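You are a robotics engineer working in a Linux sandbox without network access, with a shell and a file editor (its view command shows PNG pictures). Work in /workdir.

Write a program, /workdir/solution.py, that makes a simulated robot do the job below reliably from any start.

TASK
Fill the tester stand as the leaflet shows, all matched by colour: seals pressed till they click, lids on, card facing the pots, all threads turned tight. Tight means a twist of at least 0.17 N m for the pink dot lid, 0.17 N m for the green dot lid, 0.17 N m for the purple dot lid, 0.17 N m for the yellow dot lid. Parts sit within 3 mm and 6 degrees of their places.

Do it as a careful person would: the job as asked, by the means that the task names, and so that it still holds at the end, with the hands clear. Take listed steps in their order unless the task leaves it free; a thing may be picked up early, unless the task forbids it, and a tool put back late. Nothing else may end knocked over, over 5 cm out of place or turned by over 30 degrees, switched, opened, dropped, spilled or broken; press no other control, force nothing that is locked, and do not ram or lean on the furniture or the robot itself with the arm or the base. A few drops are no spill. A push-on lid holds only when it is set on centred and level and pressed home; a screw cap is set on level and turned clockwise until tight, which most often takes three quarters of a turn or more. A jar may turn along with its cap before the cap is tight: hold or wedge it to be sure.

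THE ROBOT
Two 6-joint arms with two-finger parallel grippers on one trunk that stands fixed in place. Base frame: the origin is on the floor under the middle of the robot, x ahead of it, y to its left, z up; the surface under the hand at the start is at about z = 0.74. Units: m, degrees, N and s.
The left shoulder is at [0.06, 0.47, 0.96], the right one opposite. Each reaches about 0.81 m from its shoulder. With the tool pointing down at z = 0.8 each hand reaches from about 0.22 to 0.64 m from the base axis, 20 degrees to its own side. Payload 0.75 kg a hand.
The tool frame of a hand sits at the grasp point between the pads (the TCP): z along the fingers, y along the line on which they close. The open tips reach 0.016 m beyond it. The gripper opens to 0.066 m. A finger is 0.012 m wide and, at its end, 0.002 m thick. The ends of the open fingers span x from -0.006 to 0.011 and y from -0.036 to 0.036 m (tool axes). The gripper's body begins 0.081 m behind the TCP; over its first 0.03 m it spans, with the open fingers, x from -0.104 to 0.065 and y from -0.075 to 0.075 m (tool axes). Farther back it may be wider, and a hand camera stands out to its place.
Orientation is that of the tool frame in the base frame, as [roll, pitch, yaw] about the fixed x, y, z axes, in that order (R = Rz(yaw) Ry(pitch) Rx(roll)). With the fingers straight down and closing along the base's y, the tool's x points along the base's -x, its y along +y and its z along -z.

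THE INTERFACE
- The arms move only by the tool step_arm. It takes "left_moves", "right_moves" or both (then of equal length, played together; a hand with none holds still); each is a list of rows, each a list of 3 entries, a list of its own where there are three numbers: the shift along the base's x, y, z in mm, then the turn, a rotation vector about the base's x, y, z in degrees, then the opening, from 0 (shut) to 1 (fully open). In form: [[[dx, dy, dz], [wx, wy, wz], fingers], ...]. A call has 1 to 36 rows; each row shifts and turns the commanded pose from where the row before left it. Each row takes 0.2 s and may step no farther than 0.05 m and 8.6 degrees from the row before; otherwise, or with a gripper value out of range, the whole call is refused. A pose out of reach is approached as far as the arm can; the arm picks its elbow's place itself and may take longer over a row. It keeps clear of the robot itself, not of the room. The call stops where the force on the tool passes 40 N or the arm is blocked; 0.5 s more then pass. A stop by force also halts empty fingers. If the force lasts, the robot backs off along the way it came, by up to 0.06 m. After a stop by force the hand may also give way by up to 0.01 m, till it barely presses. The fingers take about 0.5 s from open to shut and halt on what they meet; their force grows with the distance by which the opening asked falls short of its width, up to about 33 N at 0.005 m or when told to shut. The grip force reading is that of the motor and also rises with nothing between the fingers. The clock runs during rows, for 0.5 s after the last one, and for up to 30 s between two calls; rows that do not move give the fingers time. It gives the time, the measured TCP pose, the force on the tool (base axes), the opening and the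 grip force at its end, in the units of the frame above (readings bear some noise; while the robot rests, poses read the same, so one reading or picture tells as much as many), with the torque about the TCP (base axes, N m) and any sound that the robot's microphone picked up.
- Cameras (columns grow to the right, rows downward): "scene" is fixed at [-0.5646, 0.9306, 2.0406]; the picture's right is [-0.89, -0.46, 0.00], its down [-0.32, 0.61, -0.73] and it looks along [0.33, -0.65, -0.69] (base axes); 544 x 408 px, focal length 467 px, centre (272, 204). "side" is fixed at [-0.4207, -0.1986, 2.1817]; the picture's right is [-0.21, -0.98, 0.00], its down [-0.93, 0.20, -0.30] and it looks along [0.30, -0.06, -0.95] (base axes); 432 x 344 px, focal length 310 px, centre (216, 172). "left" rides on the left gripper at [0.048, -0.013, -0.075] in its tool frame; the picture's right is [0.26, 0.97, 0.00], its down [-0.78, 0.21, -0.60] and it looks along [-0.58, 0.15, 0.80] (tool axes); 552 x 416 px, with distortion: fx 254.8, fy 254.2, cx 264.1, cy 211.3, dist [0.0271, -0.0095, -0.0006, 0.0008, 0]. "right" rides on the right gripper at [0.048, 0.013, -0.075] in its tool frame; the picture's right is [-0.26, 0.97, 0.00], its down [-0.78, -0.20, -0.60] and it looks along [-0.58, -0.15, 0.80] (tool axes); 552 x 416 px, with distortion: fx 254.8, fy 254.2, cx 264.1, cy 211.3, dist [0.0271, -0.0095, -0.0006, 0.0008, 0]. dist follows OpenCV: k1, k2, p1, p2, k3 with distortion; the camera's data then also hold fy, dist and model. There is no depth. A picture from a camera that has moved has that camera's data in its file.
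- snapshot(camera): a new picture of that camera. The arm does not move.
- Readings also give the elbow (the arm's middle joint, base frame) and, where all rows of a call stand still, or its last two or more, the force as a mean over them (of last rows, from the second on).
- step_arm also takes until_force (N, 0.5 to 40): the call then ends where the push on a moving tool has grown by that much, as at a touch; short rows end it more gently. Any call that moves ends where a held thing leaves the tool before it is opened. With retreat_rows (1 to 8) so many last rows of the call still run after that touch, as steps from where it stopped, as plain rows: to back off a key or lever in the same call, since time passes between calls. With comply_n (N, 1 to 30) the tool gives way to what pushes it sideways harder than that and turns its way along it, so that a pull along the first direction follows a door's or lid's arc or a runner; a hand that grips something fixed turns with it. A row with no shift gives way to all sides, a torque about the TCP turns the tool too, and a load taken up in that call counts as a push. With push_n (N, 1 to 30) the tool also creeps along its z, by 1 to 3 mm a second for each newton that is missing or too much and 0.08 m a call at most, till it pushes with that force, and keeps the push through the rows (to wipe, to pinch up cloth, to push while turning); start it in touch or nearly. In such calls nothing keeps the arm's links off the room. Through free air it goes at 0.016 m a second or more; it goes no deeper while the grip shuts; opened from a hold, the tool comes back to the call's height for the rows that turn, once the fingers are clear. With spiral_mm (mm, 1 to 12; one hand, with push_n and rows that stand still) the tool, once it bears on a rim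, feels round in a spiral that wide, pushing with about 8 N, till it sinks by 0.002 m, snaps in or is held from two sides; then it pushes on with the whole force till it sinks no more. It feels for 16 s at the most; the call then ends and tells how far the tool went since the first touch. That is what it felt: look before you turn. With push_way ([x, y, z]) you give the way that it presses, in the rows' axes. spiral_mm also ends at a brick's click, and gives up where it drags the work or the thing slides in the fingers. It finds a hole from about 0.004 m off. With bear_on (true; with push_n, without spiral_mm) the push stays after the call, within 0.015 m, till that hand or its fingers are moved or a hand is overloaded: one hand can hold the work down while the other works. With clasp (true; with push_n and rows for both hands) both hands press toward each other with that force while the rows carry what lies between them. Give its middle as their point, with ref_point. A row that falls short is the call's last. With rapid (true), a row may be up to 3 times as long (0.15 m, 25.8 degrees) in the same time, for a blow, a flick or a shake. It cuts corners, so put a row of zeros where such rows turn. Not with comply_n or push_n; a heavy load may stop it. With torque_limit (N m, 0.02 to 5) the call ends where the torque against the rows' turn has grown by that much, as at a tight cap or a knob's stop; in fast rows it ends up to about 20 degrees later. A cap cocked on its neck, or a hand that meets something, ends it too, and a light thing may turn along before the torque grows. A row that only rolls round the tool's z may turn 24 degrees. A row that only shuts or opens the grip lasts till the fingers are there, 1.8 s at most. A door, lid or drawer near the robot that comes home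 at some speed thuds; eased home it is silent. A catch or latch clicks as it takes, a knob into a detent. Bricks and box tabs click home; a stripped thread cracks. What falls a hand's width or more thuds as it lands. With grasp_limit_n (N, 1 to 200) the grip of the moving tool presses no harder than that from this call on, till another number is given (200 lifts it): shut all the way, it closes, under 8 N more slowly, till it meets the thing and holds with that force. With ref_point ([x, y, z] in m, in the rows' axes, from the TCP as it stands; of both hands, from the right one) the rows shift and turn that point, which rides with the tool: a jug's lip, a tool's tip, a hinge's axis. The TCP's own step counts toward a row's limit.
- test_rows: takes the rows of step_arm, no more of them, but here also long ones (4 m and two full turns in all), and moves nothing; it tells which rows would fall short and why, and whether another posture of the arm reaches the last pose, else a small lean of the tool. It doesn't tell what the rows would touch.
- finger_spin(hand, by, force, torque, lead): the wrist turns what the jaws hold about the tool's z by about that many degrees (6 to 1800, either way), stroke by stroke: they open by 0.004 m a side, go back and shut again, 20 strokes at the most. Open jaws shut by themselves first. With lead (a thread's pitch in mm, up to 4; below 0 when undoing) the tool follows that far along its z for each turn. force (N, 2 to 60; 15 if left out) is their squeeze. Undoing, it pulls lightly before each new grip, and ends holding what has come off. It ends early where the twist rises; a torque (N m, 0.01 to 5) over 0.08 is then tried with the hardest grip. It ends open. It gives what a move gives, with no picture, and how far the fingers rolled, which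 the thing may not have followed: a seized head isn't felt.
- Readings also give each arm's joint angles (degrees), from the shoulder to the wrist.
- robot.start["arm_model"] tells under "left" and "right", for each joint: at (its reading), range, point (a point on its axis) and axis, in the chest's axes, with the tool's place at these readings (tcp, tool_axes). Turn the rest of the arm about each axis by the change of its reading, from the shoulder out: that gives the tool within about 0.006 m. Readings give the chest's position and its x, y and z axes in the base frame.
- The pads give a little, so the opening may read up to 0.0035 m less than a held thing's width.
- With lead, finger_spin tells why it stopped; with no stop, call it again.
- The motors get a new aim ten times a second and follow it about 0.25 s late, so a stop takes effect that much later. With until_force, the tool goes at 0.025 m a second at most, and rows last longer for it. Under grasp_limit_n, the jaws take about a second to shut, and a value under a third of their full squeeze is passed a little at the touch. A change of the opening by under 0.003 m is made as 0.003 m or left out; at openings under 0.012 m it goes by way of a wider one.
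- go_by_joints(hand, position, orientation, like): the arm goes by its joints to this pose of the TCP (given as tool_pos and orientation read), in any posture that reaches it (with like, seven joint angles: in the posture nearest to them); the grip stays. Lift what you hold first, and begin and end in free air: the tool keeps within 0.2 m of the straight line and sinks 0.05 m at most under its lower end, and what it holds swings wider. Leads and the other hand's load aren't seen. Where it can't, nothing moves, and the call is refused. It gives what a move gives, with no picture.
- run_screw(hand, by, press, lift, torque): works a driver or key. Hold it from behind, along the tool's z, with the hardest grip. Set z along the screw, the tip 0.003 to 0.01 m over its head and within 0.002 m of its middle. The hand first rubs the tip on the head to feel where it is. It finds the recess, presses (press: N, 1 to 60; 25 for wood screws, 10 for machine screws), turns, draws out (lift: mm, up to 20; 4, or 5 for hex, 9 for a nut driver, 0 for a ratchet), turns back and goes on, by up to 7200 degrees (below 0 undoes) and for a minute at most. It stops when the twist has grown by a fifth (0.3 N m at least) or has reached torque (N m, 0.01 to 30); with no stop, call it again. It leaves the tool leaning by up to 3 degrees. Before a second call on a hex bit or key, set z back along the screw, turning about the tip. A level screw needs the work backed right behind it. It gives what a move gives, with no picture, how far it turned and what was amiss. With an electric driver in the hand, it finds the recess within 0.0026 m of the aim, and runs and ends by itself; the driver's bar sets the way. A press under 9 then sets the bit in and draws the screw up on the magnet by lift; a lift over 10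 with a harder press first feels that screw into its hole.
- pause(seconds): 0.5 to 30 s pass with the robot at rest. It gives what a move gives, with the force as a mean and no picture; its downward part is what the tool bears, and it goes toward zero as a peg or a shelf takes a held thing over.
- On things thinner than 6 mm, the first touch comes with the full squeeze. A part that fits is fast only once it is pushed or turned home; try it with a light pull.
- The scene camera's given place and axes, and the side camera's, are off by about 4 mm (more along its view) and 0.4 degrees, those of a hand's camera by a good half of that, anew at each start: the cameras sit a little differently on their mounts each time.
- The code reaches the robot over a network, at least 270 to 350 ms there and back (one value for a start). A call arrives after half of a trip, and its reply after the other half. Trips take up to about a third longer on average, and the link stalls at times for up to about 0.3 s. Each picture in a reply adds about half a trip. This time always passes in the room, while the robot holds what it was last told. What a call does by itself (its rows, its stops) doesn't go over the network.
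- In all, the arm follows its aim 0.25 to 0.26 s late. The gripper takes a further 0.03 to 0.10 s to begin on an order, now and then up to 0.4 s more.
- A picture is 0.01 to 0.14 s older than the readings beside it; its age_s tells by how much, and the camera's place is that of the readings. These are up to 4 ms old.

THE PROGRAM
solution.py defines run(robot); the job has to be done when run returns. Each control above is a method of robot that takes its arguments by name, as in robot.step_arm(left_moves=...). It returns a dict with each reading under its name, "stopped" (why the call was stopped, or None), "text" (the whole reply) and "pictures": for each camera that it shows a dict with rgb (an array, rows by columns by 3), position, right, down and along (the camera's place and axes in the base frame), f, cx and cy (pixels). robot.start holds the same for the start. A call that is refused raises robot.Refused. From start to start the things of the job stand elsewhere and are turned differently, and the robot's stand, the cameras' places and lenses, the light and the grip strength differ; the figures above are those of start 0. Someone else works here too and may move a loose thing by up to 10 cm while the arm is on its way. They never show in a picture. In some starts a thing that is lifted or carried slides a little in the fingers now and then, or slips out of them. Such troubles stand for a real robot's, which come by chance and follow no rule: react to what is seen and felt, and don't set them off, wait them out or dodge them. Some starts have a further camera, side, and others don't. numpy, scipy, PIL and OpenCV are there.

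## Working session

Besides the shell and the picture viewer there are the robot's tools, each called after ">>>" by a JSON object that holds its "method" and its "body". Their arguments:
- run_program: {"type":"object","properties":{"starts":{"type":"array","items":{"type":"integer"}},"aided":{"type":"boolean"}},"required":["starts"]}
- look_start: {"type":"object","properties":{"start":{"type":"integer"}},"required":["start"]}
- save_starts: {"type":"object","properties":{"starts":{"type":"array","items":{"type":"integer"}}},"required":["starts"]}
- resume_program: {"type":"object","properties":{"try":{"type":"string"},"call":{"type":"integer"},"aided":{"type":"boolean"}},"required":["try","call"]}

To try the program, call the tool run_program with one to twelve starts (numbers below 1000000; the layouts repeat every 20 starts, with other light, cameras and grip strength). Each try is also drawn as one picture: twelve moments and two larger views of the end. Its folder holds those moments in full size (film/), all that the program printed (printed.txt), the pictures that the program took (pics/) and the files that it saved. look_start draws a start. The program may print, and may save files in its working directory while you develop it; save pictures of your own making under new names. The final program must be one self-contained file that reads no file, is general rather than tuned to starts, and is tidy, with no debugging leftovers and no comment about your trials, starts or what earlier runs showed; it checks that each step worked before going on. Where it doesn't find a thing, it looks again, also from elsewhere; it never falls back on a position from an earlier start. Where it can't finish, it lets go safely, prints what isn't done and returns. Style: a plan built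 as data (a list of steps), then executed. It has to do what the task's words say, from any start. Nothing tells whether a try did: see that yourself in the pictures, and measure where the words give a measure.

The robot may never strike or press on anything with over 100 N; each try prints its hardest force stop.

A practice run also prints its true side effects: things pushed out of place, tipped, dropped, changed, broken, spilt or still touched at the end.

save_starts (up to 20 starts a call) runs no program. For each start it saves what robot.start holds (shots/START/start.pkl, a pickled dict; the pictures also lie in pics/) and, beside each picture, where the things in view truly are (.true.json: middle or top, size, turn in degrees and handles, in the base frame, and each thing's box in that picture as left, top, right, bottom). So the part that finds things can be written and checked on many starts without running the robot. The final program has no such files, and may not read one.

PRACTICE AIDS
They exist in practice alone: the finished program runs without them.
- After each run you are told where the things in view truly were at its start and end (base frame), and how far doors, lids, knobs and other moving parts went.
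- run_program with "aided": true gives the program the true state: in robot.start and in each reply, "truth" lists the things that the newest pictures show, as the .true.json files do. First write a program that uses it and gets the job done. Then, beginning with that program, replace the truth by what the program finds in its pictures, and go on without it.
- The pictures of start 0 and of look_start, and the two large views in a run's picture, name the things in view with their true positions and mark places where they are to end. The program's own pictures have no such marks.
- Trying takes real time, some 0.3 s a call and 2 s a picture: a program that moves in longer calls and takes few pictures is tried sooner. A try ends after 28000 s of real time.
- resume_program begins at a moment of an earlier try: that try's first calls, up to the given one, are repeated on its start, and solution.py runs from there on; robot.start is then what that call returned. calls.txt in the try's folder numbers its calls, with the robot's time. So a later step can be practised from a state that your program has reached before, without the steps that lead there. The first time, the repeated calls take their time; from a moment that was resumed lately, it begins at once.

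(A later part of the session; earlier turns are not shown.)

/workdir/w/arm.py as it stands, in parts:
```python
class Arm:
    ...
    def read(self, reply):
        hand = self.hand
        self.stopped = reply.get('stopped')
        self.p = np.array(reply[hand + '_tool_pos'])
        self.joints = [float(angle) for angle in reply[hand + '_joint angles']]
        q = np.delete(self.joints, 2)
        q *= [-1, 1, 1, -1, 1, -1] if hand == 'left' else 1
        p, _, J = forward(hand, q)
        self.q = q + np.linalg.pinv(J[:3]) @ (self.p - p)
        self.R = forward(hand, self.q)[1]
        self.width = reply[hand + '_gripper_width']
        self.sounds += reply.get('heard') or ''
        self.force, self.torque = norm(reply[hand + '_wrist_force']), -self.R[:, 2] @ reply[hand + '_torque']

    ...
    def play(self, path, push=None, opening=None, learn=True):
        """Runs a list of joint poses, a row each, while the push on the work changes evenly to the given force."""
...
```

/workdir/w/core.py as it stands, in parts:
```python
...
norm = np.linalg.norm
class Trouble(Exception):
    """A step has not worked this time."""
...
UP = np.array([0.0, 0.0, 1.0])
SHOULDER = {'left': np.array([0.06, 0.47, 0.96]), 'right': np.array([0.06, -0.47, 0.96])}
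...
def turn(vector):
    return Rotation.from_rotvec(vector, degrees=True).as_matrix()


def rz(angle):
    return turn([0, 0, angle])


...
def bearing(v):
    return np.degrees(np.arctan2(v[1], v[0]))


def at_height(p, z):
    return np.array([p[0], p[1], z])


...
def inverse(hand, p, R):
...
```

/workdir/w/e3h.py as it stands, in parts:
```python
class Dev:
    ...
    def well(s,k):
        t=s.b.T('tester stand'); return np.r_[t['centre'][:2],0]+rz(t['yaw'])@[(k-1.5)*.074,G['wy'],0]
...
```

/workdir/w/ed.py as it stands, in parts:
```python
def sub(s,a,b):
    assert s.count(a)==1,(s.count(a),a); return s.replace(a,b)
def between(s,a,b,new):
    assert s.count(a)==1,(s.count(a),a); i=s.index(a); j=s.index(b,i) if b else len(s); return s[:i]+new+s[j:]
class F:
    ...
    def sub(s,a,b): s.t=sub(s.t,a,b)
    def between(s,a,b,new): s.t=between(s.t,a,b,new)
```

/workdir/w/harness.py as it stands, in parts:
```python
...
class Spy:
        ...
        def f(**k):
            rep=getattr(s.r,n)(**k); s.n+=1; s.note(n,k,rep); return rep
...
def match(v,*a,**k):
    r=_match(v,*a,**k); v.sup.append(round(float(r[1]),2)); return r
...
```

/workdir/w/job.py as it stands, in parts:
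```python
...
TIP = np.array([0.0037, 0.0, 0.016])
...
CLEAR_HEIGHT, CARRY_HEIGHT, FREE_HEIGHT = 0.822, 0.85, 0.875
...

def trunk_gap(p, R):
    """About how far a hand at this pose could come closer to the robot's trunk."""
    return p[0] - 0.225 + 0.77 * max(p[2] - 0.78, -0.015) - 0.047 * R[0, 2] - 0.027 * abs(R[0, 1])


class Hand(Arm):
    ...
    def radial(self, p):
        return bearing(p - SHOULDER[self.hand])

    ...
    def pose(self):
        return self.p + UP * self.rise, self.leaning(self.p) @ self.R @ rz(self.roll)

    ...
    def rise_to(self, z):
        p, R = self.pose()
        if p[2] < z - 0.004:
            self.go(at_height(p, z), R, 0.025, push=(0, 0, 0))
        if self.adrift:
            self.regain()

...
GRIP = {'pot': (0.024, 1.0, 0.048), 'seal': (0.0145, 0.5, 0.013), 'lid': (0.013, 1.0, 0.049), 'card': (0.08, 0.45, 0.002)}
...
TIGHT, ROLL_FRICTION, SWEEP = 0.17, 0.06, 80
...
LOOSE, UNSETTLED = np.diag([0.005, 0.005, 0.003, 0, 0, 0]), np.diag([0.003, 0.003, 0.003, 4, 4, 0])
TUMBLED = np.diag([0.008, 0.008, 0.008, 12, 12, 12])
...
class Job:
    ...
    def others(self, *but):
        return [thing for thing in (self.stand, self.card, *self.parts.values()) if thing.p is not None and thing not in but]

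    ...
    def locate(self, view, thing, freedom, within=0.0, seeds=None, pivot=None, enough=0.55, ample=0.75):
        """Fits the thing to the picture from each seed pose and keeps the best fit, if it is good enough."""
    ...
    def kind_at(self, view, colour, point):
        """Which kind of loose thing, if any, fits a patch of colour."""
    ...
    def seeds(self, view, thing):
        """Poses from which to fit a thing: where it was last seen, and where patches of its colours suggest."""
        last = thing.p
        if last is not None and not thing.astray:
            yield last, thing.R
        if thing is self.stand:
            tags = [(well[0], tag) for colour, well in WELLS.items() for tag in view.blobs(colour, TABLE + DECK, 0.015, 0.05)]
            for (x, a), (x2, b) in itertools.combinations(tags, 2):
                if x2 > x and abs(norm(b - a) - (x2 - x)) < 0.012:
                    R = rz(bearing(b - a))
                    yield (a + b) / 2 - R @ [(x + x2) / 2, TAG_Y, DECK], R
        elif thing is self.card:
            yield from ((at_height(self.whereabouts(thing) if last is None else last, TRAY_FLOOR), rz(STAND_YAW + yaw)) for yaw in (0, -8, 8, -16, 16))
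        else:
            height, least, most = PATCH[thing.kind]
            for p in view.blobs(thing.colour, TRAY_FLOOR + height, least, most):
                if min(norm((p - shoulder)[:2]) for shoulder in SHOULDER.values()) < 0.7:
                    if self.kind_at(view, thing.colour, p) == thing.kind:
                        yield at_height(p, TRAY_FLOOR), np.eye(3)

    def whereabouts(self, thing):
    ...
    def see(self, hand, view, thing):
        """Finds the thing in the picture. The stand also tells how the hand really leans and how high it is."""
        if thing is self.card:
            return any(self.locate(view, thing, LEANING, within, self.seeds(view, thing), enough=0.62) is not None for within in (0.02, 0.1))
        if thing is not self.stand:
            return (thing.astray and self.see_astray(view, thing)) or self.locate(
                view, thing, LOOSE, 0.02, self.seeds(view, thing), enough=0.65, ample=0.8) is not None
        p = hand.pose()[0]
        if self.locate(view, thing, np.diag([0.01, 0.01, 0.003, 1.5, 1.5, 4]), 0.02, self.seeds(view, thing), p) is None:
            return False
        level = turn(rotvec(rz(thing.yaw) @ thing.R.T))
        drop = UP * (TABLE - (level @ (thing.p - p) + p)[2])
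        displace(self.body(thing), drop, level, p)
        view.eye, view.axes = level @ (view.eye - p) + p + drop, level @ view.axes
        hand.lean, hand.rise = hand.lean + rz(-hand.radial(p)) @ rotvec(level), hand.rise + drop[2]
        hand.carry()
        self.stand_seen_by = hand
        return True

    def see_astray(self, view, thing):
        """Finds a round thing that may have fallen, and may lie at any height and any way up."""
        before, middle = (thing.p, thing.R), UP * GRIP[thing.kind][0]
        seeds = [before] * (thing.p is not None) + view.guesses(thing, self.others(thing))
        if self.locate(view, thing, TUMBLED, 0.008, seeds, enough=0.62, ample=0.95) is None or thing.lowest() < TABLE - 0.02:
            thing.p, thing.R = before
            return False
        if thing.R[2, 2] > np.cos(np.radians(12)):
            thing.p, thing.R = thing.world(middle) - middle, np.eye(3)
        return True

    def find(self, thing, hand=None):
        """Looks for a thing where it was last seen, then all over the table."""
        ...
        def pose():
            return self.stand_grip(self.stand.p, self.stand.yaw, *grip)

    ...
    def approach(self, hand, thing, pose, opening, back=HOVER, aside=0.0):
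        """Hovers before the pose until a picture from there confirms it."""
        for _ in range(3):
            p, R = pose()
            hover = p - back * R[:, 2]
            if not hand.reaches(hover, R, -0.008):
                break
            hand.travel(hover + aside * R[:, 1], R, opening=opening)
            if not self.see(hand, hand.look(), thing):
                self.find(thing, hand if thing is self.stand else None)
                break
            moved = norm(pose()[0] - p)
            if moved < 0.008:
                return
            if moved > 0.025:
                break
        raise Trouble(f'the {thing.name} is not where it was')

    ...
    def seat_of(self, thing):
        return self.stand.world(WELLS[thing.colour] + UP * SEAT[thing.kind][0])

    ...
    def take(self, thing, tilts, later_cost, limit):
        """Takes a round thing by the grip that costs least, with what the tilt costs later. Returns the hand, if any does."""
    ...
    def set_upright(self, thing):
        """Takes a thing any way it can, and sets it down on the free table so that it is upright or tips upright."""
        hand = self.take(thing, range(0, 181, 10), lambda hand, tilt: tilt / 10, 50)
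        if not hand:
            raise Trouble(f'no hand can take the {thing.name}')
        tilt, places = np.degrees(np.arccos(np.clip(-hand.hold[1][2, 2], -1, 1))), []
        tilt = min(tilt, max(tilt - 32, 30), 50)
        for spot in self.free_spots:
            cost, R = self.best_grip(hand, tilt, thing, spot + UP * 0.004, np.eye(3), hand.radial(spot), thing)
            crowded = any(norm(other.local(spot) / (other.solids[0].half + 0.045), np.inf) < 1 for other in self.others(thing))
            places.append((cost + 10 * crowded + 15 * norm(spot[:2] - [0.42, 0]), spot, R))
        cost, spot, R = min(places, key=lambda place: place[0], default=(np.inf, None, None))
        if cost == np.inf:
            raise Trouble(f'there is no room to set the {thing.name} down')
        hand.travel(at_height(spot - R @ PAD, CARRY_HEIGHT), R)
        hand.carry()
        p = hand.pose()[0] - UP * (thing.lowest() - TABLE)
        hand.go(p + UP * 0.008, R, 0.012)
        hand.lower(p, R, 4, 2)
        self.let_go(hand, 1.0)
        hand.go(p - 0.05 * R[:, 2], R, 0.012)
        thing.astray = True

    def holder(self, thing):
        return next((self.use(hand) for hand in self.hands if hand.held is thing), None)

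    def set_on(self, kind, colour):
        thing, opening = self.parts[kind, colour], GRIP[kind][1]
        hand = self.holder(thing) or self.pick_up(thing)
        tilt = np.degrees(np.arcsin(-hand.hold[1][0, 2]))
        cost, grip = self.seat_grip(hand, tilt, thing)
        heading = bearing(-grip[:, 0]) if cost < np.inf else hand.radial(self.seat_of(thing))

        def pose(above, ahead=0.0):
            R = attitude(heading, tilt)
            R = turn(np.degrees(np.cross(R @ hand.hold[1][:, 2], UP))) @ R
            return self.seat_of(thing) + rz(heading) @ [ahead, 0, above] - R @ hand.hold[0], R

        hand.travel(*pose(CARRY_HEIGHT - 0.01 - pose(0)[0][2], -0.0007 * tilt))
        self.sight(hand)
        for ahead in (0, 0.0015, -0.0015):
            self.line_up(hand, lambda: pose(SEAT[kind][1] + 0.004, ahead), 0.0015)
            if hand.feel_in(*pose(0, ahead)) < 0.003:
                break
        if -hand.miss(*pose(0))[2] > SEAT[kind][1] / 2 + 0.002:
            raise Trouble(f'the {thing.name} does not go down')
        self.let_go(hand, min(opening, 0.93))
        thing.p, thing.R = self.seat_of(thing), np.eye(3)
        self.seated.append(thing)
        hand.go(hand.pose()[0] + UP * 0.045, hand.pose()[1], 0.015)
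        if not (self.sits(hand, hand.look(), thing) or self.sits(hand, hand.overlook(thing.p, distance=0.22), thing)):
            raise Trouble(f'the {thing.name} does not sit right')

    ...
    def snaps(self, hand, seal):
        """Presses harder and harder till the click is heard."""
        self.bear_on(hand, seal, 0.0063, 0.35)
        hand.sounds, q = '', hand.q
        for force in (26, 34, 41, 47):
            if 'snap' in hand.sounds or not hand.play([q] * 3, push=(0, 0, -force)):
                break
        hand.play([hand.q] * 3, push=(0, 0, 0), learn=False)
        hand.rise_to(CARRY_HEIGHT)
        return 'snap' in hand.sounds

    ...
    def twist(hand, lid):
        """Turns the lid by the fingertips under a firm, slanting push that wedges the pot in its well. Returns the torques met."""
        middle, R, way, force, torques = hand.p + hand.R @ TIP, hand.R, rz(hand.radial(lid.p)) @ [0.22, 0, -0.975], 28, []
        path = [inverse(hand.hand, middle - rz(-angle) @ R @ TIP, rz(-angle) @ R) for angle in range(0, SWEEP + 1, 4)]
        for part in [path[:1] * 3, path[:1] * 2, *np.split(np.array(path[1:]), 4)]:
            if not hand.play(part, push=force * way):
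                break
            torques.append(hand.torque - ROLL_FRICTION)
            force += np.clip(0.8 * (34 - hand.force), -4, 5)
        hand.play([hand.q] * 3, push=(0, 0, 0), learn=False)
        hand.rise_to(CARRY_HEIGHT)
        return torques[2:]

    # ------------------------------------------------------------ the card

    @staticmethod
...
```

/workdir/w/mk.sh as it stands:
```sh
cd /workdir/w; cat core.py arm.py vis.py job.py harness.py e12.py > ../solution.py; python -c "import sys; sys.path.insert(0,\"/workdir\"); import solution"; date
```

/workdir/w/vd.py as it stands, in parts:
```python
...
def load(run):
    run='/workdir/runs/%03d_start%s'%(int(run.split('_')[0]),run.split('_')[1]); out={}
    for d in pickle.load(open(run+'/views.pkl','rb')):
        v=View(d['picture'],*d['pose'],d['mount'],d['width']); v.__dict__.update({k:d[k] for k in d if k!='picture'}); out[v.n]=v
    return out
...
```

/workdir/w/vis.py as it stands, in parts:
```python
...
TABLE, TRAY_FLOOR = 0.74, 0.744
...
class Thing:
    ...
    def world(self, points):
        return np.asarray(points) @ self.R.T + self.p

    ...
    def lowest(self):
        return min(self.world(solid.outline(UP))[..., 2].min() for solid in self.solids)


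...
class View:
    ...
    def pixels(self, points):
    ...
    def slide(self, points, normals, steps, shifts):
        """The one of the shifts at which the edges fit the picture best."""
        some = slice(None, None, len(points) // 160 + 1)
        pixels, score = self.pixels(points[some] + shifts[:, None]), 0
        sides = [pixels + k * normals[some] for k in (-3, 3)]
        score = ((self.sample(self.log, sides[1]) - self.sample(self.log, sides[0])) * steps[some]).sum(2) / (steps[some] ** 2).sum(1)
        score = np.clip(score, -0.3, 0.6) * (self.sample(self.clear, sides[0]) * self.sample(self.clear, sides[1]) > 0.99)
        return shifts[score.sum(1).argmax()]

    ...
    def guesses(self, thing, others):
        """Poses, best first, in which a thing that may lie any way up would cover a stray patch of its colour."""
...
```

```bash
cd /workdir/w && cat tq3.py tw2.py; python tq3.py 38_112 purple 2 | head -60; python tw2.py 38 | head -60
```

```text
import pickle,sys,numpy as np,re,glob
from scipy.spatial.transform import Rotation
np.set_printoptions(precision=1,suppress=True,linewidth=200)
w=lambda a:((a+180)%360-180)
run,col,k=sys.argv[1],sys.argv[2],int(sys.argv[3])
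d=glob.glob('/workdir/runs/%03d_start%s'%(int(run.split('_')[0]),run.split('_')[1]))[0]
L=pickle.load(open(d+'/log.pkl','rb')); T=open(d+'/trace.txt').read().split('\n')
def tr(i,name):
    for j in range(min(i,len(L)-1),0,-1):
        t={t['name']:t for t in L[j][2].get('truth',[])}
        if name in t: return t[name],j
on=False;cnt=0
for l in T:
    m=re.match(r'\[(\d+) ',l); n=int(m.group(1)) if m else 0
    if '=====' in l:
        on='screw_on '+col in l
        if on: r0=tr(n,col+' pot')[0]['yaw']-tr(n,col+' dot lid')[0]['yaw']
    if on and 'contact' in l: c=n
    if on and 'twists' in l:
        cnt+=1
        if cnt>k: break
        h=max(('left','right'),key=lambda h:np.linalg.norm(L[c+1][2][h+'_wrist_force']))
        print('--',l[:90])
        for i in range(c,n+1):
            r=L[i][2]
            if h+'_torque' not in r: continue
            (P,j),(D,_),(S,_)=tr(i,col+' pot'),tr(i,col+' dot lid'),tr(i,'tester stand')
            R=Rotation.from_euler('xyz',r[h+'_orientation'],degrees=True).as_matrix()
            print(i,L[i][0][:6],'F',np.array(r[h+'_wrist_force']),'T',np.round(np.array(r[h+'_torque'])*100).astype(int),'q5 %.0f'%r[h+'_joint angles'][-1],'p',(np.array(r[h+'_tool_pos'])-D['centre'])*1e3,'| pot',P['yaw'],'t',P['tilt'],'lid',D['yaw'],'t',D['tilt'],'rel %d'%w(P['yaw']-D['yaw']-r0-513),'lidc',(np.array(D['centre'])-S['centre'])*1e3,'S',np.array(S['centre'][:2])*1e3,S['yaw'],'' if j==i else 'old')
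import pickle,sys,numpy as np,re,glob
# per lid: relative turn (vs snug 513) after run-down and each twist pass
w=lambda a:int((a+180)%360-180)
for run in sys.argv[1:]:
  for d in sorted(glob.glob('/workdir/runs/%03d_start%s'%(int(run.split('_')[0]),(run.split('_')+['*'])[1]))):
    L=pickle.load(open(d+'/log.pkl','rb')); T=open(d+'/trace.txt').read().split('\n'); out=[]; r0={}
    def rel(i,col):
        for j in range(min(i,len(L)-1),0,-1):
            t={t['name']:t for t in L[j][2].get('truth',[])}
            if col+' dot lid' in t and col+' pot' in t: return t[col+' pot']['yaw']-t[col+' dot lid']['yaw']
    col=None
    for l in T:
        m=re.match(r'\[(\d+) ',l); n=int(m.group(1)) if m else 0
        if '=====' in l:
            col=l.split()[-1] if 'screw_on' in l else None
            if col and col not in r0: r0[col]=rel(n,col); out.append(' |'+col[:2]); fresh=True
        if col and 'contact' in l and fresh: out.append('%d'%w(rel(n,col)-r0[col]-513)); fresh=False
        if col and 'twists' in l: out.append('%d%s'%(w(rel(n,col)-r0[col]-513),'T' if 'torque' in l else 'F' if 'force' in l else ''))
    print(d.split('/')[-1],*out)
-- [613 1030s]   twists [0.05 0.12 0.18 0.15] 
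605 step_a F [-1.6 -3.4  9.6] T [-16  -6   3] q5 -41 p [ 1.4  8.  26.7] | pot 53.0 t 0 lid 171.0 t 0 rel 4 lidc [ -8. -37.  42.] S [388.   9.] -89.0 
606 step_a F [ -4.6 -10.6  28.7] T [-54  13   9] q5 -41 p [ 1.5  7.8 26.7] | pot 53.0 t 1 lid 170.0 t 1 rel 5 lidc [ -7. -36.  42.] S [388.   9.] -89.0 
607 step_a F [ 0.8 -1.7 35.5] T [-51  13  -9] q5 -41 p [ 1.9  7.7 26.6] | pot 53.0 t 1 lid 170.0 t 1 rel 5 lidc [ -7. -36.  42.] S [388.   9.] -89.0 
608 step_a F [ -8.  -11.2  26.9] T [-27 -26  11] q5 -22 p [ 4.8 10.9 26.6] | pot 52.0 t 1 lid 162.0 t 1 rel 12 lidc [ -6. -36.  42.] S [388.   9.] -89.0 
609 step_a F [-3.7 -6.1 26.6] T [-34 -28  17] q5 -2 p [ 9.7 14.9 26.6] | pot 51.0 t 1 lid 159.0 t 1 rel 14 lidc [ -6. -37.  42.] S [388.   9.] -89.0 
610 step_a F [-3.8 -6.7 29.4] T [-40 -18  23] q5 17 p [15.7 15.3 26.8] | pot 45.0 t 1 lid 153.0 t 1 rel 14 lidc [ -7. -37.  42.] S [388.   9.] -89.0 
611 step_a F [-2.7 -7.6 29.5] T [-41  -9  21] q5 36 p [20.6 11.3 26.1] | pot 34.0 t 1 lid 142.0 t 2 rel 14 lidc [ -7. -37.  42.] S [388.   9.] -89.0 
612 step_a F [-1.  -0.1  1. ] T [-6  6  1] q5 36 p [20.8 11.4 27. ] | pot 34.0 t 2 lid 141.0 t 2 rel 15 lidc [ -5. -38.  42.] S [388.   9.] -89.0 
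613 step_a F [ 0.2  0.2 -3.7] T [ 4 -5 -4] q5 36 p [22.1  9.8 50.9] | pot 34.0 t 0 lid 141.0 t 0 rel 15 lidc [ -7. -37.  42.] S [388.   9.] -89.0 
-- [627 1053s]   twists [0.12 0.19 0.15 0.14] 
619 step_a F [ 2.8  4.7 11.6] T [ -6 -23  12] q5 -42 p [ 1.1  5.3 26.7] | pot 34.0 t 0 lid 141.0 t 0 rel 15 lidc [ -6. -37.  42.] S [388.   9.] -89.0 
620 step_a F [-4.  -6.8 29.3] T [-38  -9   0] q5 -42 p [ 2.2  5.2 26.6] | pot 33.0 t 1 lid 140.0 t 1 rel 15 lidc [ -6. -36.  42.] S [388.   9.] -89.0 
621 step_a F [-10.  -15.7  30.5] T [-22 -12  -4] q5 -42 p [ 2.3  5.6 26.6] | pot 33.0 t 1 lid 140.0 t 1 rel 15 lidc [ -6. -36.  42.] S [388.   9.] -89.0 
622 step_a F [-4.5 -6.9 25.2] T [-32 -21  17] q5 -22 p [ 5.2 11.1 26.9] | pot 31.0 t 1 lid 138.0 t 1 rel 15 lidc [ -6. -36.  42.] S [388.   9.] -89.0 
623 step_a F [-4.3 -5.9 27.3] T [-25 -35  24] q5 -3 p [10.  15.2 27. ] | pot 29.0 t 1 lid 136.0 t 1 rel 15 lidc [ -6. -37.  42.] S [388.   9.] -89.0 
624 step_a F [ 0.2 -2.9 31.1] T [-53 -16  20] q5 16 p [15.2 13.1 26.6] | pot 17.0 t 2 lid 124.0 t 2 rel 15 lidc [ -5. -38.  42.] S [388.   9.] -89.0 
625 step_a F [11.7  9.7 28.5] T [-47   2  19] q5 36 p [21.2  9.  25.7] | pot 9.0 t 4 lid 114.0 t 4 rel 17 lidc [ -5. -39.  43.] S [388.   9.] -89.0 
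626 step_a F [ 1.1  2.  -1.7] T [ 2  4 -3] q5 36 p [21.9  6.3 27.3] | pot 9.0 t 0 lid 114.0 t 0 rel 17 lidc [ -7. -38.  42.] S [388.   9.] -89.0 
627 step_a F [ 0.6  0.9 -2.5] T [ 3 -6  8] q5 36 p [21.8  6.5 52. ] | pot 9.0 t 0 lid 114.0 t 0 rel 17 lidc [ -7. -38.  42.] S [388.   9.] -89.0 
038_start104  |pi 4 27F 27 28F  |gr 7 27 28 28F  |pu 5 25 26 28
038_start105  |pi 9 16F 28F 28 27 27F 27  |gr 9 27 27 27  |pu 5 24 24 28
038_start107  |pi 5 21 23 27  |gr 7 11F 16 20 20  |pu 4 27 26 26  |ye 2 16 16 19
038_start109
038_start110  |pi 3 27 27 26F 26  |gr 4 28 28 27  |pu 3 16 18 25
038_start111  |pi 5 16 27 27  |gr 5 28 28 27  |pu 4 22 22 23
038_start112  |pi 5 26 26 27  |gr 5 27 26 27  |pu 4 15 17 16  |ye 5 20 27 28
038_start113
038_start115  |pi 6 26F 27 27  |gr 4 22 26 27  |pu 5 19 28 28
038_start116  |pi 4 27 26F 27  |gr 7 27F 28F 28F 28F  |pu 7 27F 27F 28 28F  |ye 5 22 27F 27F
038_start117  |pi 5 27 27 27  |gr 6 22 22 28  |pu 6 16 18 19  |ye 6 26F 27F 28F 27
038_start118  |pi 6 27 28 27F  |gr 7 19F 24 27  |pu 5 21 26 27  |ye 5 22 23 26
```

```bash
cd /workdir/w && cat harness.py; ls ../runs | tail -30
```

```text
# ======== dev harness
import pickle, time, traceback, os
np.set_printoptions(precision=4, suppress=True, linewidth=200)
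class Spy:
    def __init__(s,r): s.r=r; s.start=r.start; s.tr={}; s.n=0; s.t=0; s.Refused=r.Refused; s.log=[]; s.note('start',{},r.start)
    def note(s,n,k,rep):
        s.t=rep.get('time_s',s.t); s.log.append((n,{a:b for a,b in k.items() if not a.endswith('moves')},{a:b for a,b in rep.items() if a not in('pictures','text')}))
        for t in rep.get('truth',[]): s.tr[t['name']]=t
        if n not in('snapshot','start'):
            for l in rep['text'].split('\n'):
                if l and not l.startswith(('left','right','time_s','chest','stops so far')): say('  >>',l[:200])
                elif 'short' in l or 'measured' in l: say('  >>',l[:200])
    def __getattr__(s,n):
        def f(**k):
            rep=getattr(s.r,n)(**k); s.n+=1; s.note(n,k,rep); return rep
        return f
LOG=[]; SPY=None
def say(*a):
    l='[%d %.0fs] '%(SPY.n,SPY.t)+' '.join(str(x) for x in a); open('trace.txt','a').write(l+'\n')
def tname(t): return {'stand':'tester stand','card':'header card'}.get(t.kind) or t.name.replace(' lid',' dot lid')
HT={'pot':.042,'seal':.016,'lid':.024,'card':.1,'stand':.028}
def tpos(t):
    r=SPY.tr.get(tname(t)); return r and (np.array(r['centre'])-[0,0,HT[t.kind]/2],r['yaw'],r['tilt'])
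def mm(v): return str(np.round(np.asarray(v)*1e3,1).tolist()).replace(' ','')
VIEWS=[]
_look=Hand.look
def look(h):
    v=_look(h); v.n=SPY.n; v.hand=h.hand; v.fits=[]; v.pose=h.pose(); v.width=h.width; v.mount=h.mount; v.truth=dict(SPY.tr); VIEWS.append({k:getattr(v,k) for k in('picture','n','hand','fits','pose','width','mount','truth')}); return v
Hand.look=look
_match=View.match
def match(v,*a,**k):
    r=_match(v,*a,**k); v.sup.append(round(float(r[1]),2)); return r
View.match=match
_locate=Job.locate
def locate(j,v,t,*a,**k):
    v.sup=[]; before=t.p; st={o.name:(o.p,o.R) for o in j.others()}; eye=(v.eye,v.axes); r=_locate(j,v,t,*a,**k); T=tpos(t)
    v.fits.append((t.name,st,{o.name:(o.p,o.R) for o in j.others()},[o.name for o in j.body(t)],eye))
    say(' ',v.hand[0],'see',t.name,v.sup[:8],'NO' if r is None else 'd%s tilt%.1f'%(mm(t.p-before) if before is not None else '',np.degrees(np.arccos(min(1,t.R[2,2]))))+(' err%s'%mm(t.p-T[0]) if T else '')+(' yaw%.1f'%wrap(t.yaw-T[1]) if T and t.kind in('stand','card') else ''))
    return r
Job.locate=locate
def traced(cls,name,after=None):
    f=getattr(cls,name)
    def g(s,*a,**k):
        if name in('find','approach','drag_stand'): say(name,*[getattr(x,'name',None) or getattr(x,'hand',None) or x for x in a if isinstance(x,(str,Thing,Hand))])
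        r=f(s,*a,**k)
        if after: after(s,r,*a)
        return r
    setattr(cls,name,g)
def errs(h): return '%s lean%s roll%.1f rise%.1f'%(h.hand,h.lean.round(1),h.roll,h.rise*1e3)
traced(Job,'find'); traced(Job,'find_roll',lambda s,r,h:say(errs(h),mm(h.mount_shifts))); traced(Job,'drag_stand',lambda s,r:say('stand',s.stand.p,round(s.stand.yaw),'true',tpos(s.stand)))
traced(Job,'approach',lambda s,r,h,*a:say('  q',h.q.round(0),errs(h)))
traced(Hand,'settle',lambda h,r,p,R,w:say('  settled off',mm(h.pose()[0]-p)))
traced(Job,'bear_on',lambda s,r,h,t,height,*o:say('  contact %.1f'%(1e3*(h.pose()[0]+h.pose()[1]@TIP-t.p)[2]-1e3*height)))
traced(Job,'sits',lambda s,r,h,v,t:say('  sits',r))
traced(Job,'see_held',lambda s,r,h,v:say('  held',mm(h.hold[0]),'w',h.width))
traced(Job,'let_go',lambda s,r,h,o:say('  z %.4f'%h.pose()[0][2]))
_twist=Job.twist
def twist(h,l):
    r=_twist(h,l); say('  twists',np.round(r,2),'force' if len(r)<4 else ''); return r
Job.twist=staticmethod(twist)
def pose_(t):
    r=SPY.tr.get(tname(t)); return 'est c%s t%d'%(mm(t.p+t.R[:,2]*HT[t.kind]/2),np.degrees(np.arccos(np.clip(t.R[2,2],-1,1))))+(' true c%s t%d'%(mm(r['centre']),r['tilt']) if r else '')
traced(Job,'see_astray',lambda j,r,v,t:say('  astray',t.name,r,pose_(t)))
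traced(Job,'set_upright',lambda j,r,t:say('  set_upright',t.name,pose_(t)))
_grasp=Job.grasp
def grasp(j,h,t,pose,**k):
    R=pose()[1]; say('  grasp',t.name,h.hand,'hand tilt %d tau %d'%(np.degrees(np.arccos(-R[2,2])),np.degrees(np.arccos(np.clip(-R[:,2]@t.R[:,2],-1,1)))),pose_(t)); _grasp(j,h,t,pose,**k)
Job.grasp=grasp
import random
DROPS={}; ARM=[None]
_travel=Hand.travel
def travel(h,p,R,**k):
    if h.held and DROPS.get(h.held.name,0)>0 and norm((p-h.pose()[0])[:2])>0.08:
        DROPS[h.held.name]-=1; ARM[0]=random.choices([0,1,2],[.12,.73,.15])[0]
    try: _travel(h,p,R,**k)
    finally: ARM[0]=None
Hand.travel=travel
_call=Arm.call
def call(a,control,**k):
    key=a.hand+'_moves'
    if ARM[0] is not None and key in k:
        ARM[0]-=1
        if ARM[0]<0:
            ARM[0]=None; rows=k[key]; n=random.randrange(len(rows)); o=min(1,a.width/.066+.15)
            rows=rows[:n]+[[r[0],r[1],o] for r in rows[n:n+3]]; _call(a,control,**{key:rows+[[[0,0,0],[0,0,0],o]]})
            rep=_call(a,control,**{key:[[[0,0,0],[0,0,0],0.0]]*4}); a.stopped=rep['stopped']='stopped: injected drop'; say('DROP',a.held.name,n,len(k[key]),pose_(a.held)); return rep
    return _call(a,control,**k)
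Arm.call=call
traced(Hand,'feel_in',lambda h,r,p,R:say('  feel_in %.1f'%(r*1e3)))
traced(Job,'snaps',lambda j,r,h,l:say('  snaps',r))
traced(Job,'card_lean',lambda s,r:say('  card lean %.1f'%r,'true',report(s).split('cac')[1] if SPY.tr else ''))
PLAYS=[]; _play=Arm.play
def play(a,path,*x,**k):
    q0,b0,w0=a.q,a.bias,a.way; r=_play(a,path,*x,**k); PLAYS.append(dict(n=SPY.n,hand=a.hand,q0=q0,want=path[-1],last=path[-2] if len(path)>1 else q0,rows=len(path),q=a.q,bias=b0,way0=w0,way=a.way,push=a.push,ok=r)); return r
Arm.play=play

_ft=Job.free_table
def ft(j,g):
    r=_ft(j,g); j.free=r; return r
Job.free_table=ft
def cb(j,r):
    im=cv2.resize(np.uint8(j.free)*200,None,fx=2,fy=2,interpolation=cv2.INTER_NEAREST); u=lambda x,y:(int((y+.36)/.002),int((x-.16)/.002))
    cv2.rectangle(im,u(r[0]-.055,r[1]-.15),u(r[0]+.055,r[1]+.15),100); cv2.imwrite('free.png',im[::-1,::-1]); say('berth',r)
traced(Job,'choose_berth',cb)
def dump():
    pickle.dump(PLAYS,open('plays.pkl','wb'))
    pickle.dump(VIEWS,open('views.pkl','wb')); pickle.dump(SPY.log,open('log.pkl','wb'))

def state(job):
    T={t.name:(t.p,t.R) for t in job.others()}
    H=[{k:(v.name if isinstance(v,Thing) else v) for k,v in h.__dict__.items() if k!='robot'} for h in job.hands]
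    return dict(T=T,H=H,seen=job.stand_seen_by and job.stand_seen_by.hand,seated=[t.name for t in job.seated],berth=job.berth)
def restore(job,st):
    A={t.name:t for t in (job.stand,job.card,*job.parts.values())}
    for n,p in st['T'].items(): A[n].p,A[n].R=p
    for h,d in zip(job.hands,st['H']): h.__dict__.update(d); h.held=A.get(h.held)
    job.seated=[A[n] for n in st['seated']]; job.berth=st['berth']; job.stand_seen_by={h.hand:h for h in job.hands}.get(st.get('seen'))
def report(job):
    s=SPY.tr.get('tester stand'); o=[]
    for t in (*job.parts.values(),job.card):
        T=tpos(t)
        if T and t in job.seated or t is job.card:
            d=(T[0]-[*s['centre'][:2],.74])@rz(s['yaw'])-(SLOT if t is job.card else WELLS[t.colour]); o.append('%s%s t%d'%(t.name[:2]+t.kind[0],str(np.round(d*1e3).astype(int).tolist()).replace(' ',''),T[2]))
    return ' '.join(o)
036_start110
036_start111
036_start112
036_start117
036_start118
036_start119
037_start100
037_start101
037_start102
037_start103
037_start105
037_start106
037_start108
037_start113
037_start114
037_start116
037_start118
037_start119
038_start104
038_start105
038_start107
038_start109
038_start110
038_start111
038_start112
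038_start113
038_start115
038_start116
038_start117
038_start118
```

```bash
cd /workdir/w && cat > tq4.py <<'E'
import pickle,sys,numpy as np,re,glob
from scipy.spatial.transform import Rotation
np.set_printoptions(precision=1,suppress=True,linewidth=200)
w=lambda a:((a+180)%360-180)
SH={'left':np.array([.06,.47,0]),'right':np.array([.06,-.47,0])}
rows=[]
for run in sys.argv[1:]:
 for d in sorted(glob.glob('/workdir/runs/%03d_start%s'%(int(run.split('_')[0]),(run.split('_')+['*'])[1]))):
  L=pickle.load(open(d+'/log.pkl','rb')); T=open(d+'/trace.txt').read().split('\n')
  def tr(i,name):
    for j in range(min(i,len(L)-1),0,-1):
        t={t['name']:t for t in L[j][2].get('truth',[])}
        if name in t: return t[name]
  col=None; r0={}
  for l in T:
    m=re.match(r'\[(\d+) ',l); n=int(m.group(1)) if m else 0
    if '=====' in l:
        col=l.split()[-1] if 'screw_on' in l else None
        if col and col not in r0 and tr(n,col+' pot'): r0[col]=tr(n,col+' pot')['yaw']-tr(n,col+' dot lid')['yaw']
        k=0
    if col and 'contact' in l: c=n
    if col and 'twists' in l and n-c>=8:
        k+=1
        h=max(('left','right'),key=lambda h:np.linalg.norm(L[c+1][2][h+'_wrist_force']))
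        p0=np.array(L[c][2][h+'_tool_pos']); rad=(p0-SH[h])*[1,1,0]; out=np.linalg.norm(rad); rad/=out; ac=np.cross([0,0,1],rad)
        Tr=[];Ta=[];Tz=[];Fa=[]
        for i in range(c+1,c+7):
            r=L[i][2]; F=np.array(r[h+'_wrist_force']); Tq=np.array(r[h+'_torque']); R=Rotation.from_euler('xyz',r[h+'_orientation'],degrees=True).as_matrix()
            Tq=Tq-np.cross(R@[0.0037,0,0.016],F); Tr.append(Tq@rad); Ta.append(Tq@ac); Tz.append(Tq[2]); Fa.append(F@ac)
        walk=np.array(L[c+6][2][h+'_tool_pos'])-p0
        rel=w(tr(n,col+' pot')['yaw']-tr(n,col+' dot lid')['yaw']-r0[col]-513) if col in r0 else 0
        pot=w(tr(n,col+' pot')['yaw']-tr(c,col+' pot')['yaw']) if col in r0 else 0
        rows.append((np.mean(Tr[1:]),d[-12:],h[0],col[:2],k,'out %.2f'%out,'Tr',(np.array(Tr)*100).astype(int),'Ta',(np.array(Ta)*100).astype(int),'Tz',(np.array(Tz[2:])*100).astype(int),'walk %d %d'%(walk@rad*1e3,walk@ac*1e3),'rel',int(rel),'pot',int(pot)))
rows.sort(key=lambda r:r[0])
if __name__=='__main__':
  print(len(rows))
  for r in rows[::max(1,len(rows)//45)]: print('%.2f'%r[0],*r[1:])
E
python tq4.py 38
```

```text
104
-0.42 038_start115 r pu 1 out 0.54 Tr [  0 -17 -36 -54 -49 -48] Ta [ 17 -15 -29 -18   0  81] Tz [11 21 26 33] walk 15 -10 rel 19 pot -10
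-0.34 038_start117 l pu 1 out 0.56 Tr [ 21  -5 -26 -46 -43 -48] Ta [ 51  26 -24 -18  -3   3] Tz [14 17 24 22] walk 15 -10 rel 16 pot -19
-0.33 038_start107 r gr 2 out 0.54 Tr [-12  -4 -32 -51 -41 -31] Ta [20 10 -9  1 19 34] Tz [14 25 23 24] walk 15 -13 rel 20 pot -23
-0.31 038_start107 r ye 3 out 0.42 Tr [ -4  -2 -29 -43 -45 -34] Ta [ 29 -30  -2   3   6  54] Tz [21 11 27 21] walk 16 -11 rel 19 pot -19
-0.30 038_start107 r gr 3 out 0.54 Tr [  0   4 -25 -44 -48 -36] Ta [ 42 -26   1   4  13  35] Tz [15 18 16 28] walk 13 -13 rel 20 pot -35
-0.30 038_start105 l pi 2 out 0.42 Tr [-15 -18 -21 -32 -38 -36] Ta [26 -8  7 26 38 40] Tz [21 18 18 22] walk 13 -13 rel 27 pot -27
-0.29 038_start107 r ye 1 out 0.42 Tr [ -6   4 -26 -47 -38 -36] Ta [ 27  30 -16   5  27  48] Tz [20 13 22 24] walk 14 -12 rel 16 pot -15
-0.28 038_start105 l pi 3 out 0.42 Tr [-11  -8 -25 -37 -35 -34] Ta [27 -9  6  5 15 25] Tz [31 18 18 22] walk 14 -11 rel 27 pot -25
-0.28 038_start111 l pi 1 out 0.49 Tr [ -5   1 -14 -36 -37 -50] Ta [  9   9  -6 -17  21  32] Tz [25 17 21 26] walk 15 -10 rel 16 pot -20
-0.27 038_start107 r pu 3 out 0.48 Tr [ -5   0 -16 -42 -40 -35] Ta [ 32 -25   1  -2  38  52] Tz [24 23 24 29] walk 15 -13 rel 26 pot -22
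-0.27 038_start111 l pi 3 out 0.49 Tr [ -1   3 -17 -41 -48 -28] Ta [ 5 35  6 -7 26 13] Tz [28 23 26 20] walk 16 -11 rel 27 pot -27
-0.26 038_start107 l pi 1 out 0.50 Tr [  0   7 -26 -41 -30 -39] Ta [ 40  21 -28   5  14  58] Tz [25 20 21 26] walk 13 -13 rel 21 pot -19
-0.26 038_start112 r pu 3 out 0.55 Tr [-11  -4 -28 -32 -33 -29] Ta [ 40 -26 -23   0  -2  10] Tz [17 21 25 27] walk 15 -13 rel 16 pot -26
-0.26 038_start105 l pu 2 out 0.55 Tr [  0  -5 -23 -42 -27 -29] Ta [ 13 -28 -23  13  24  52] Tz [24 18 16 26] walk 14 -12 rel 24 pot -28
-0.24 038_start117 l pi 2 out 0.45 Tr [  7   7  -8 -28 -47 -43] Ta [ 39  24 -19 -10  16  35] Tz [30 17 20 22] walk 16 -8 rel 27 pot -27
-0.24 038_start118 r ye 1 out 0.39 Tr [  4   1  -6 -36 -47 -29] Ta [37 32 28 22 37 52] Tz [31 11 21 18] walk 12 -13 rel 22 pot -18
-0.23 038_start107 l pi 3 out 0.50 Tr [ -5  -7 -15 -22 -27 -39] Ta [27 19  1 21 15 63] Tz [34 11 20 25] walk 13 -14 rel 27 pot -23
-0.22 038_start118 r ye 3 out 0.39 Tr [ -6   1 -11 -32 -40 -28] Ta [22  4  7 15  7 48] Tz [20 17 19 22] walk 13 -14 rel 26 pot -22
-0.21 038_start111 l pi 2 out 0.49 Tr [  0  12  -6 -31 -38 -40] Ta [ 31  49 -23 -12  15  36] Tz [30 23 23 24] walk 14 -9 rel 27 pot -23
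-0.19 038_start105 l gr 2 out 0.49 Tr [  4  16   0 -33 -42 -35] Ta [ 31  11 -19  10  16  52] Tz [38 21 23 27] walk 11 -12 rel 27 pot -43
-0.16 038_start105 l gr 3 out 0.48 Tr [ 12  14  -2 -21 -39 -29] Ta [ 42  25 -20 -10  31  50] Tz [44 11 18 22] walk 11 -9 rel 27 pot -42
-0.15 038_start117 l gr 1 out 0.50 Tr [ 20  10   5 -12 -36 -42] Ta [ 55  -1 -15   8  -3  31] Tz [29 24 21 23] walk 15 -9 rel 22 pot -23
-0.14 038_start105 l pu 3 out 0.55 Tr [ 29  34  -3 -31 -41 -28] Ta [ 50  78 -24   4  28  58] Tz [35 25 26 21] walk 13 -12 rel 28 pot -31
-0.12 038_start117 l gr 3 out 0.50 Tr [ 36  21   1 -17 -21 -42] Ta [ 78  42 -10 -14 -12  20] Tz [49 19 34 24] walk 14 -9 rel 28 pot -33
-0.10 038_start104 l pi 2 out 0.42 Tr [  4   4   5  -4 -10 -43] Ta [33  3 37 21 47 66] Tz [29 30 41 23] walk 4 -8 rel 27 pot -60
-0.10 038_start117 l pi 1 out 0.44 Tr [  9  11  -3  -9 -25 -21] Ta [ 46  39 -20 -11  20   2] Tz [31 16 23 27] walk 11 -7 rel 27 pot -30
-0.07 038_start110 l gr 2 out 0.48 Tr [ 10   3   7  -5 -19 -20] Ta [22 30  0 11 -4 32] Tz [37 33 28 32] walk 5 -5 rel 28 pot -61
-0.03 038_start105 l gr 1 out 0.48 Tr [ 30  40   7   2 -28 -35] Ta [ 60  12 -26 -14  10  31] Tz [40 39 26 22] walk 7 -8 rel 27 pot -42
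0.02 038_start118 l pi 3 out 0.45 Tr [ 5  0 21 -5 -6  2] Ta [22 43 48  3  5 22] Tz [ 34  39 -16  -3] walk 2 -1 rel 27 pot -42
0.04 038_start118 l pi 2 out 0.45 Tr [ 33  33  32  16 -18 -45] Ta [55 17 36 39 49 71] Tz [27 36 36 19] walk 5 -8 rel 28 pot -60
0.09 038_start104 l gr 1 out 0.48 Tr [ 20  30  29  24  -6 -34] Ta [34 14 30 47 33 68] Tz [28 27 37 19] walk 3 -4 rel 27 pot -47
0.14 038_start104 l gr 2 out 0.49 Tr [26 22 37 11  9 -9] Ta [61 29 28 37 -2 56] Tz [31 33 32 34] walk 0 -4 rel 28 pot -74
0.17 038_start117 r ye 1 out 0.53 Tr [21 20 29 24  5  4] Ta [66 13 47 39 -9  2] Tz [23 28 -9 10] walk 2 0 rel 26 pot -38
0.17 038_start117 r ye 3 out 0.53 Tr [23 13 30 22  9 11] Ta [67 52 33 20  0  2] Tz [24 34 -9  1] walk 1 0 rel 28 pot -48
0.21 038_start110 l pi 2 out 0.41 Tr [ 9 25 22 44  8  5] Ta [40 50 27 28 21 16] Tz [24 35 28 28] walk 1 -3 rel 27 pot -78
0.22 038_start112 l gr 1 out 0.53 Tr [10 13 21 26 22 25] Ta [65 23 44 -1 -6 -5] Tz [37 34 33 34] walk 3 0 rel 27 pot -57
0.22 038_start115 l gr 2 out 0.51 Tr [ 8  5 18 31 30 25] Ta [54  1 -2  1 18 28] Tz [34 36 36 33] walk 3 -2 rel 26 pot -76
0.24 038_start116 l gr 2 out 0.46 Tr [27 23 35 57 -2  4] Ta [67 22 45 59 -6 -1] Tz [31 44 -6  4] walk -6 -1 rel 28 pot -21
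0.24 038_start116 l pu 3 out 0.53 Tr [36 29 37 51 -4  5] Ta [81 36 46 60  0 -1] Tz [43 35 -2  6] walk -2 0 rel 28 pot -31
0.25 038_start104 l pi 1 out 0.42 Tr [31 28 37 42  9  5] Ta [74 52 35 46  6 -4] Tz [25 34 -9 -4] walk 0 0 rel 27 pot -17
0.27 038_start116 r ye 2 out 0.47 Tr [43 33 38 51  8  2] Ta [74 27 35 10  0 -7] Tz [29 41 -1  1] walk -3 -3 rel 27 pot -24
0.27 038_start115 l pi 1 out 0.45 Tr [10  9 40 34 27 22] Ta [34 34 28 -7  1 -8] Tz [25 24 38 29] walk 2 -3 rel 27 pot -78
0.29 038_start117 r ye 4 out 0.53 Tr [28 23 38 35 30 16] Ta [ 73  49  17  11 -12 -14] Tz [22 28 28 38] walk 3 -3 rel 27 pot -79
0.32 038_start116 l pu 1 out 0.53 Tr [34 28 40 54 39 -3] Ta [87 78 69 37 38  6] Tz [31 47 36 -1] walk -1 1 rel 27 pot -33
0.33 038_start115 l pi 2 out 0.45 Tr [19 19 32 48 32 29] Ta [ 57  37  13  44 -15 -10] Tz [30 35 35 28] walk 3 -1 rel 27 pot -80
0.33 038_start112 l gr 2 out 0.54 Tr [18 17 38 45 36 27] Ta [ 38  24   3  -9 -18 -21] Tz [31 34 29 30] walk 4 -3 rel 26 pot -81
0.33 038_start116 l gr 1 out 0.46 Tr [23 24 41 50 46  3] Ta [74 49 72 57 30 20] Tz [32 34 34  0] walk 0 3 rel 27 pot -38
0.35 038_start116 l gr 3 out 0.46 Tr [32 39 34 55 41  1] Ta [65 30 45 54 43 18] Tz [26 33 35  0] walk -1 1 rel 28 pot -55
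0.35 038_start112 l pi 2 out 0.48 Tr [20 31 50 45 31 14] Ta [ 57  59  35  -2  23 -21] Tz [41 38 32 29] walk 3 -1 rel 26 pot -80
0.37 038_start116 r ye 1 out 0.46 Tr [32 39 39 62 45 -2] Ta [55 62 55 47 23 36] Tz [33 42 37 38] walk -3 0 rel 22 pot -52
0.38 038_start104 r pu 2 out 0.49 Tr [23 29 53 43 35 27] Ta [ 50  58  62  16  -7 -13] Tz [30 33 32 29] walk 3 0 rel 26 pot -79
0.48 038_start116 l pi 1 out 0.40 Tr [ 0 21 55 68 58 36] Ta [10 31 75 54 34 22] Tz [34 33 38 33] walk -1 1 rel 27 pot -55
```

```bash
cd /workdir/w && cp job.py job_v7.py && cp vis.py vis_v7.py && cp arm.py arm_v7.py && cat > _e.py <<'E'
from ed import *
with F('job.py') as f:
    f.sub("""            p, R = pose()
            hover = p - back * R[:, 2]
""","""            (p, R), axis = pose(), thing.R[:, 2]
            hover = p - back * R[:, 2]
""")
    f.sub("moved = norm(pose()[0] - p)\n","moved = norm(pose()[0] - p) + 0.03 * norm(thing.R[:, 2] - axis)\n")
    f.sub("""        tilt = np.degrees(np.arcsin(-hand.hold[1][0, 2]))
""","""        tilt = bearing(-hand.hold[1][[2, 0], 2])
        if abs(tilt) > 55:
            self.set_upright(thing)
            raise Trouble(f'the {thing.name} sat askew in the fingers')
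""")
    f.sub("hand = self.take(thing, range(0, 181, 10), lambda hand, tilt: tilt / 10, 50)","hand = self.holder(thing) or self.take(thing, range(0, 181, 10), lambda hand, tilt: tilt / 10, 50)")
    f.between("        if thing is not self.stand:\n            return (thing.astray","        p = hand.pose()[0]\n        if self.locate(view, thing, np.diag([0.01","""        if thing.astray:
            return self.see_upright(view, thing, 0.88) or self.see_astray(view, thing) or self.see_upright(view, thing, 0.65)
        if thing is not self.stand:
            return self.see_upright(view, thing, 0.65)
""")
E
cat ed.py; sed -n '/def see(self/,/def find(self/p' job.py | head -5
```

```text
def sub(s,a,b):
    assert s.count(a)==1,(s.count(a),a); return s.replace(a,b)
def between(s,a,b,new):
    assert s.count(a)==1,(s.count(a),a); i=s.index(a); j=s.index(b,i) if b else len(s); return s[:i]+new+s[j:]
class F:
    def __init__(s,n): s.n=n; s.t=open(n).read()
    def __enter__(s): return s
    def __exit__(s,e,*a):
        if e is None: open(s.n,'w').write(s.t)
    def sub(s,a,b): s.t=sub(s.t,a,b)
    def between(s,a,b,new): s.t=between(s.t,a,b,new)
    def see(self, hand, view, thing):
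        """Finds the thing in the picture. The stand also tells how the hand really leans and how high it is."""
        if thing is self.card:
            return any(self.locate(view, thing, LEANING, within, self.seeds(view, thing), enough=0.62) is not None for within in (0.02, 0.1))
        if thing is not self.stand:
```

```bash
cd /workdir/w && cat >> _e.py <<'E'
    f.between("    def see_astray(self","    def find(self",'''    def see_upright(self, view, thing, enough):
        return self.locate(view, thing, LOOSE, 0.02, self.seeds(view, thing), enough=enough, ample=max(enough, 0.8)) is not None

    def see_astray(self, view, thing):
        """Finds a round thing that may have fallen, and may lie at any height and any way up."""
        before, middle = (thing.p, thing.R), UP * GRIP[thing.kind][0]
        seeds = [before] * (thing.p is not None) + [pose for pose in view.guesses(thing, self.others(thing)) if in_range(pose[0])]
        seeds += [(self.seat_of(thing), np.eye(3))] * (thing.kind == 'lid')
        if self.locate(view, thing, TUMBLED, 0.008, seeds, enough=0.62, ample=0.95) is None or thing.lowest() < TABLE - 0.02:
            thing.p, thing.R = before
            return False
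        if thing.R[2, 2] > np.cos(np.radians(12)):
            thing.p, thing.R = thing.world(middle) - middle, np.eye(3)
        return True

''')
    f.sub("""                if min(norm((p - shoulder)[:2]) for shoulder in SHOULDER.values()) < 0.7:
                    if self.kind_at(view, thing.colour, p) == thing.kind:
                        yield at_height(p, TRAY_FLOOR), np.eye(3)
""","""                if in_range(p) and self.kind_at(view, thing.colour, p) == thing.kind:
                    yield at_height(p, TRAY_FLOOR), np.eye(3)
""")
    f.sub('''def trunk_gap(p, R):''','''def in_range(p):
    return min(norm((p - shoulder)[:2]) for shoulder in SHOULDER.values()) < 0.7


def trunk_gap(p, R):''')
    f.between('''        """Turns the lid by the fingertips''','''        hand.play([hand.q] * 3, push=(0, 0, 0), learn=False)
        hand.rise_to(CARRY_HEIGHT)
        return torques[2:]''','''        """Turns the lid by the fingertips under a firm, slanting push that wedges the pot in its well. Returns the torques met.

        The hand tips sideways as needed to keep most of the load on the finger that the slant helps round.
        """
        middle, R, outward = hand.p + hand.R @ TIP, hand.R, rz(hand.radial(lid.p))[:, 0]
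        force, sideways, torques = 28, 0.0, []
        for angles in [[0] * 3, [0] * 2, *np.split(np.arange(4, SWEEP + 1, 4), 4)]:
            attitudes = [turn(-sideways * outward) @ rz(-angle) @ R for angle in angles]
            if not hand.play([inverse(hand.hand, middle - axes @ TIP, axes) for axes in attitudes], push=force * (0.22 * outward - 0.975 * UP)):
                break
            torques.append(-hand.R[:, 2] @ hand.torque - ROLL_FRICTION)
            force += np.clip(0.8 * (34 - hand.force), -4, 5)
            sideways = np.clip(sideways + 3 * (0.28 - hand.torque @ outward), -1, 3)
''')
with F('arm.py') as f:
    f.sub("-self.R[:, 2] @ reply[hand + '_torque']","np.array(reply[hand + '_torque'])")
with F('vis.py') as f:
    f.sub("pixels, score = self.pixels(points[some] + shifts[:, None]), 0","pixels = self.pixels(points[some] + shifts[:, None])")
E
python _e.py; grep -n "torque" job.py arm.py core.py harness.py | head -20; sh mk.sh; grep -n "def bearing" -A2 core.py; ls *.py
```

```text
job.py:714:        lid, heights, torques = self.parts['lid', colour], [], []
job.py:719:            torques += self.twist(hand, lid)
job.py:722:            if len(torques) > 8 and sorted(torques)[-3] > TIGHT:
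job.py:747:        """Turns the lid by the fingertips under a firm, slanting push that wedges the pot in its well. Returns the torques met.
job.py:752:        force, sideways, torques = 28, 0.0, []
job.py:757:            torques.append(-hand.R[:, 2] @ hand.torque - ROLL_FRICTION)
job.py:759:            sideways = np.clip(sideways + 3 * (0.28 - hand.torque @ outward), -1, 3)
job.py:762:        return torques[2:]
arm.py:26:        self.force, self.torque = norm(reply[hand + '_wrist_force']), np.array(reply[hand + '_torque'])
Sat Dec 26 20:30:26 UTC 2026
54:def bearing(v):
55-    return np.degrees(np.arctan2(v[1], v[0]))
56-
_e.py
_q.py
arm.py
arm_v4.py
arm_v7.py
ba.py
ba2.py
base.py
cfg.py
core.py
dev.py
devfit.py
e1.py
e10.py
e11.py
e12.py
e13.py
e2.py
e3.py
e3h.py
e4.py
e5.py
e6.py
e7.py
e8.py
e9.py
ed.py
fing.py
fing2.py
fing3.py
fit.py
g1.py
harness.py
hs.py
hue.py
hue2.py
job.py
job_v1.py
job_v2.py
job_v3.py
job_v4.py
job_v5.py
job_v6.py
job_v7.py
kin.py
lag.py
lay.py
lg.py
lib.py
main.py
mont.py
ns.py
ns2.py
ns3.py
ns4.py
p.py
pc.py
pl.py
plot.py
pv.py
rd.py
rel.py
s1.py
s2.py
ss.py
sv.py
t.py
t1.py
t2.py
t3.py
t4.py
t5.py
t6.py
t7.py
t8.py
t9.py
tq.py
tq2.py
tq3.py
tq4.py
truth.py
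tw.py
tw2.py
vd.py
vis.py
vis_v1.py
vis_v5.py
vis_v6.py
vis_v7.py
vt.py
x1.py
```

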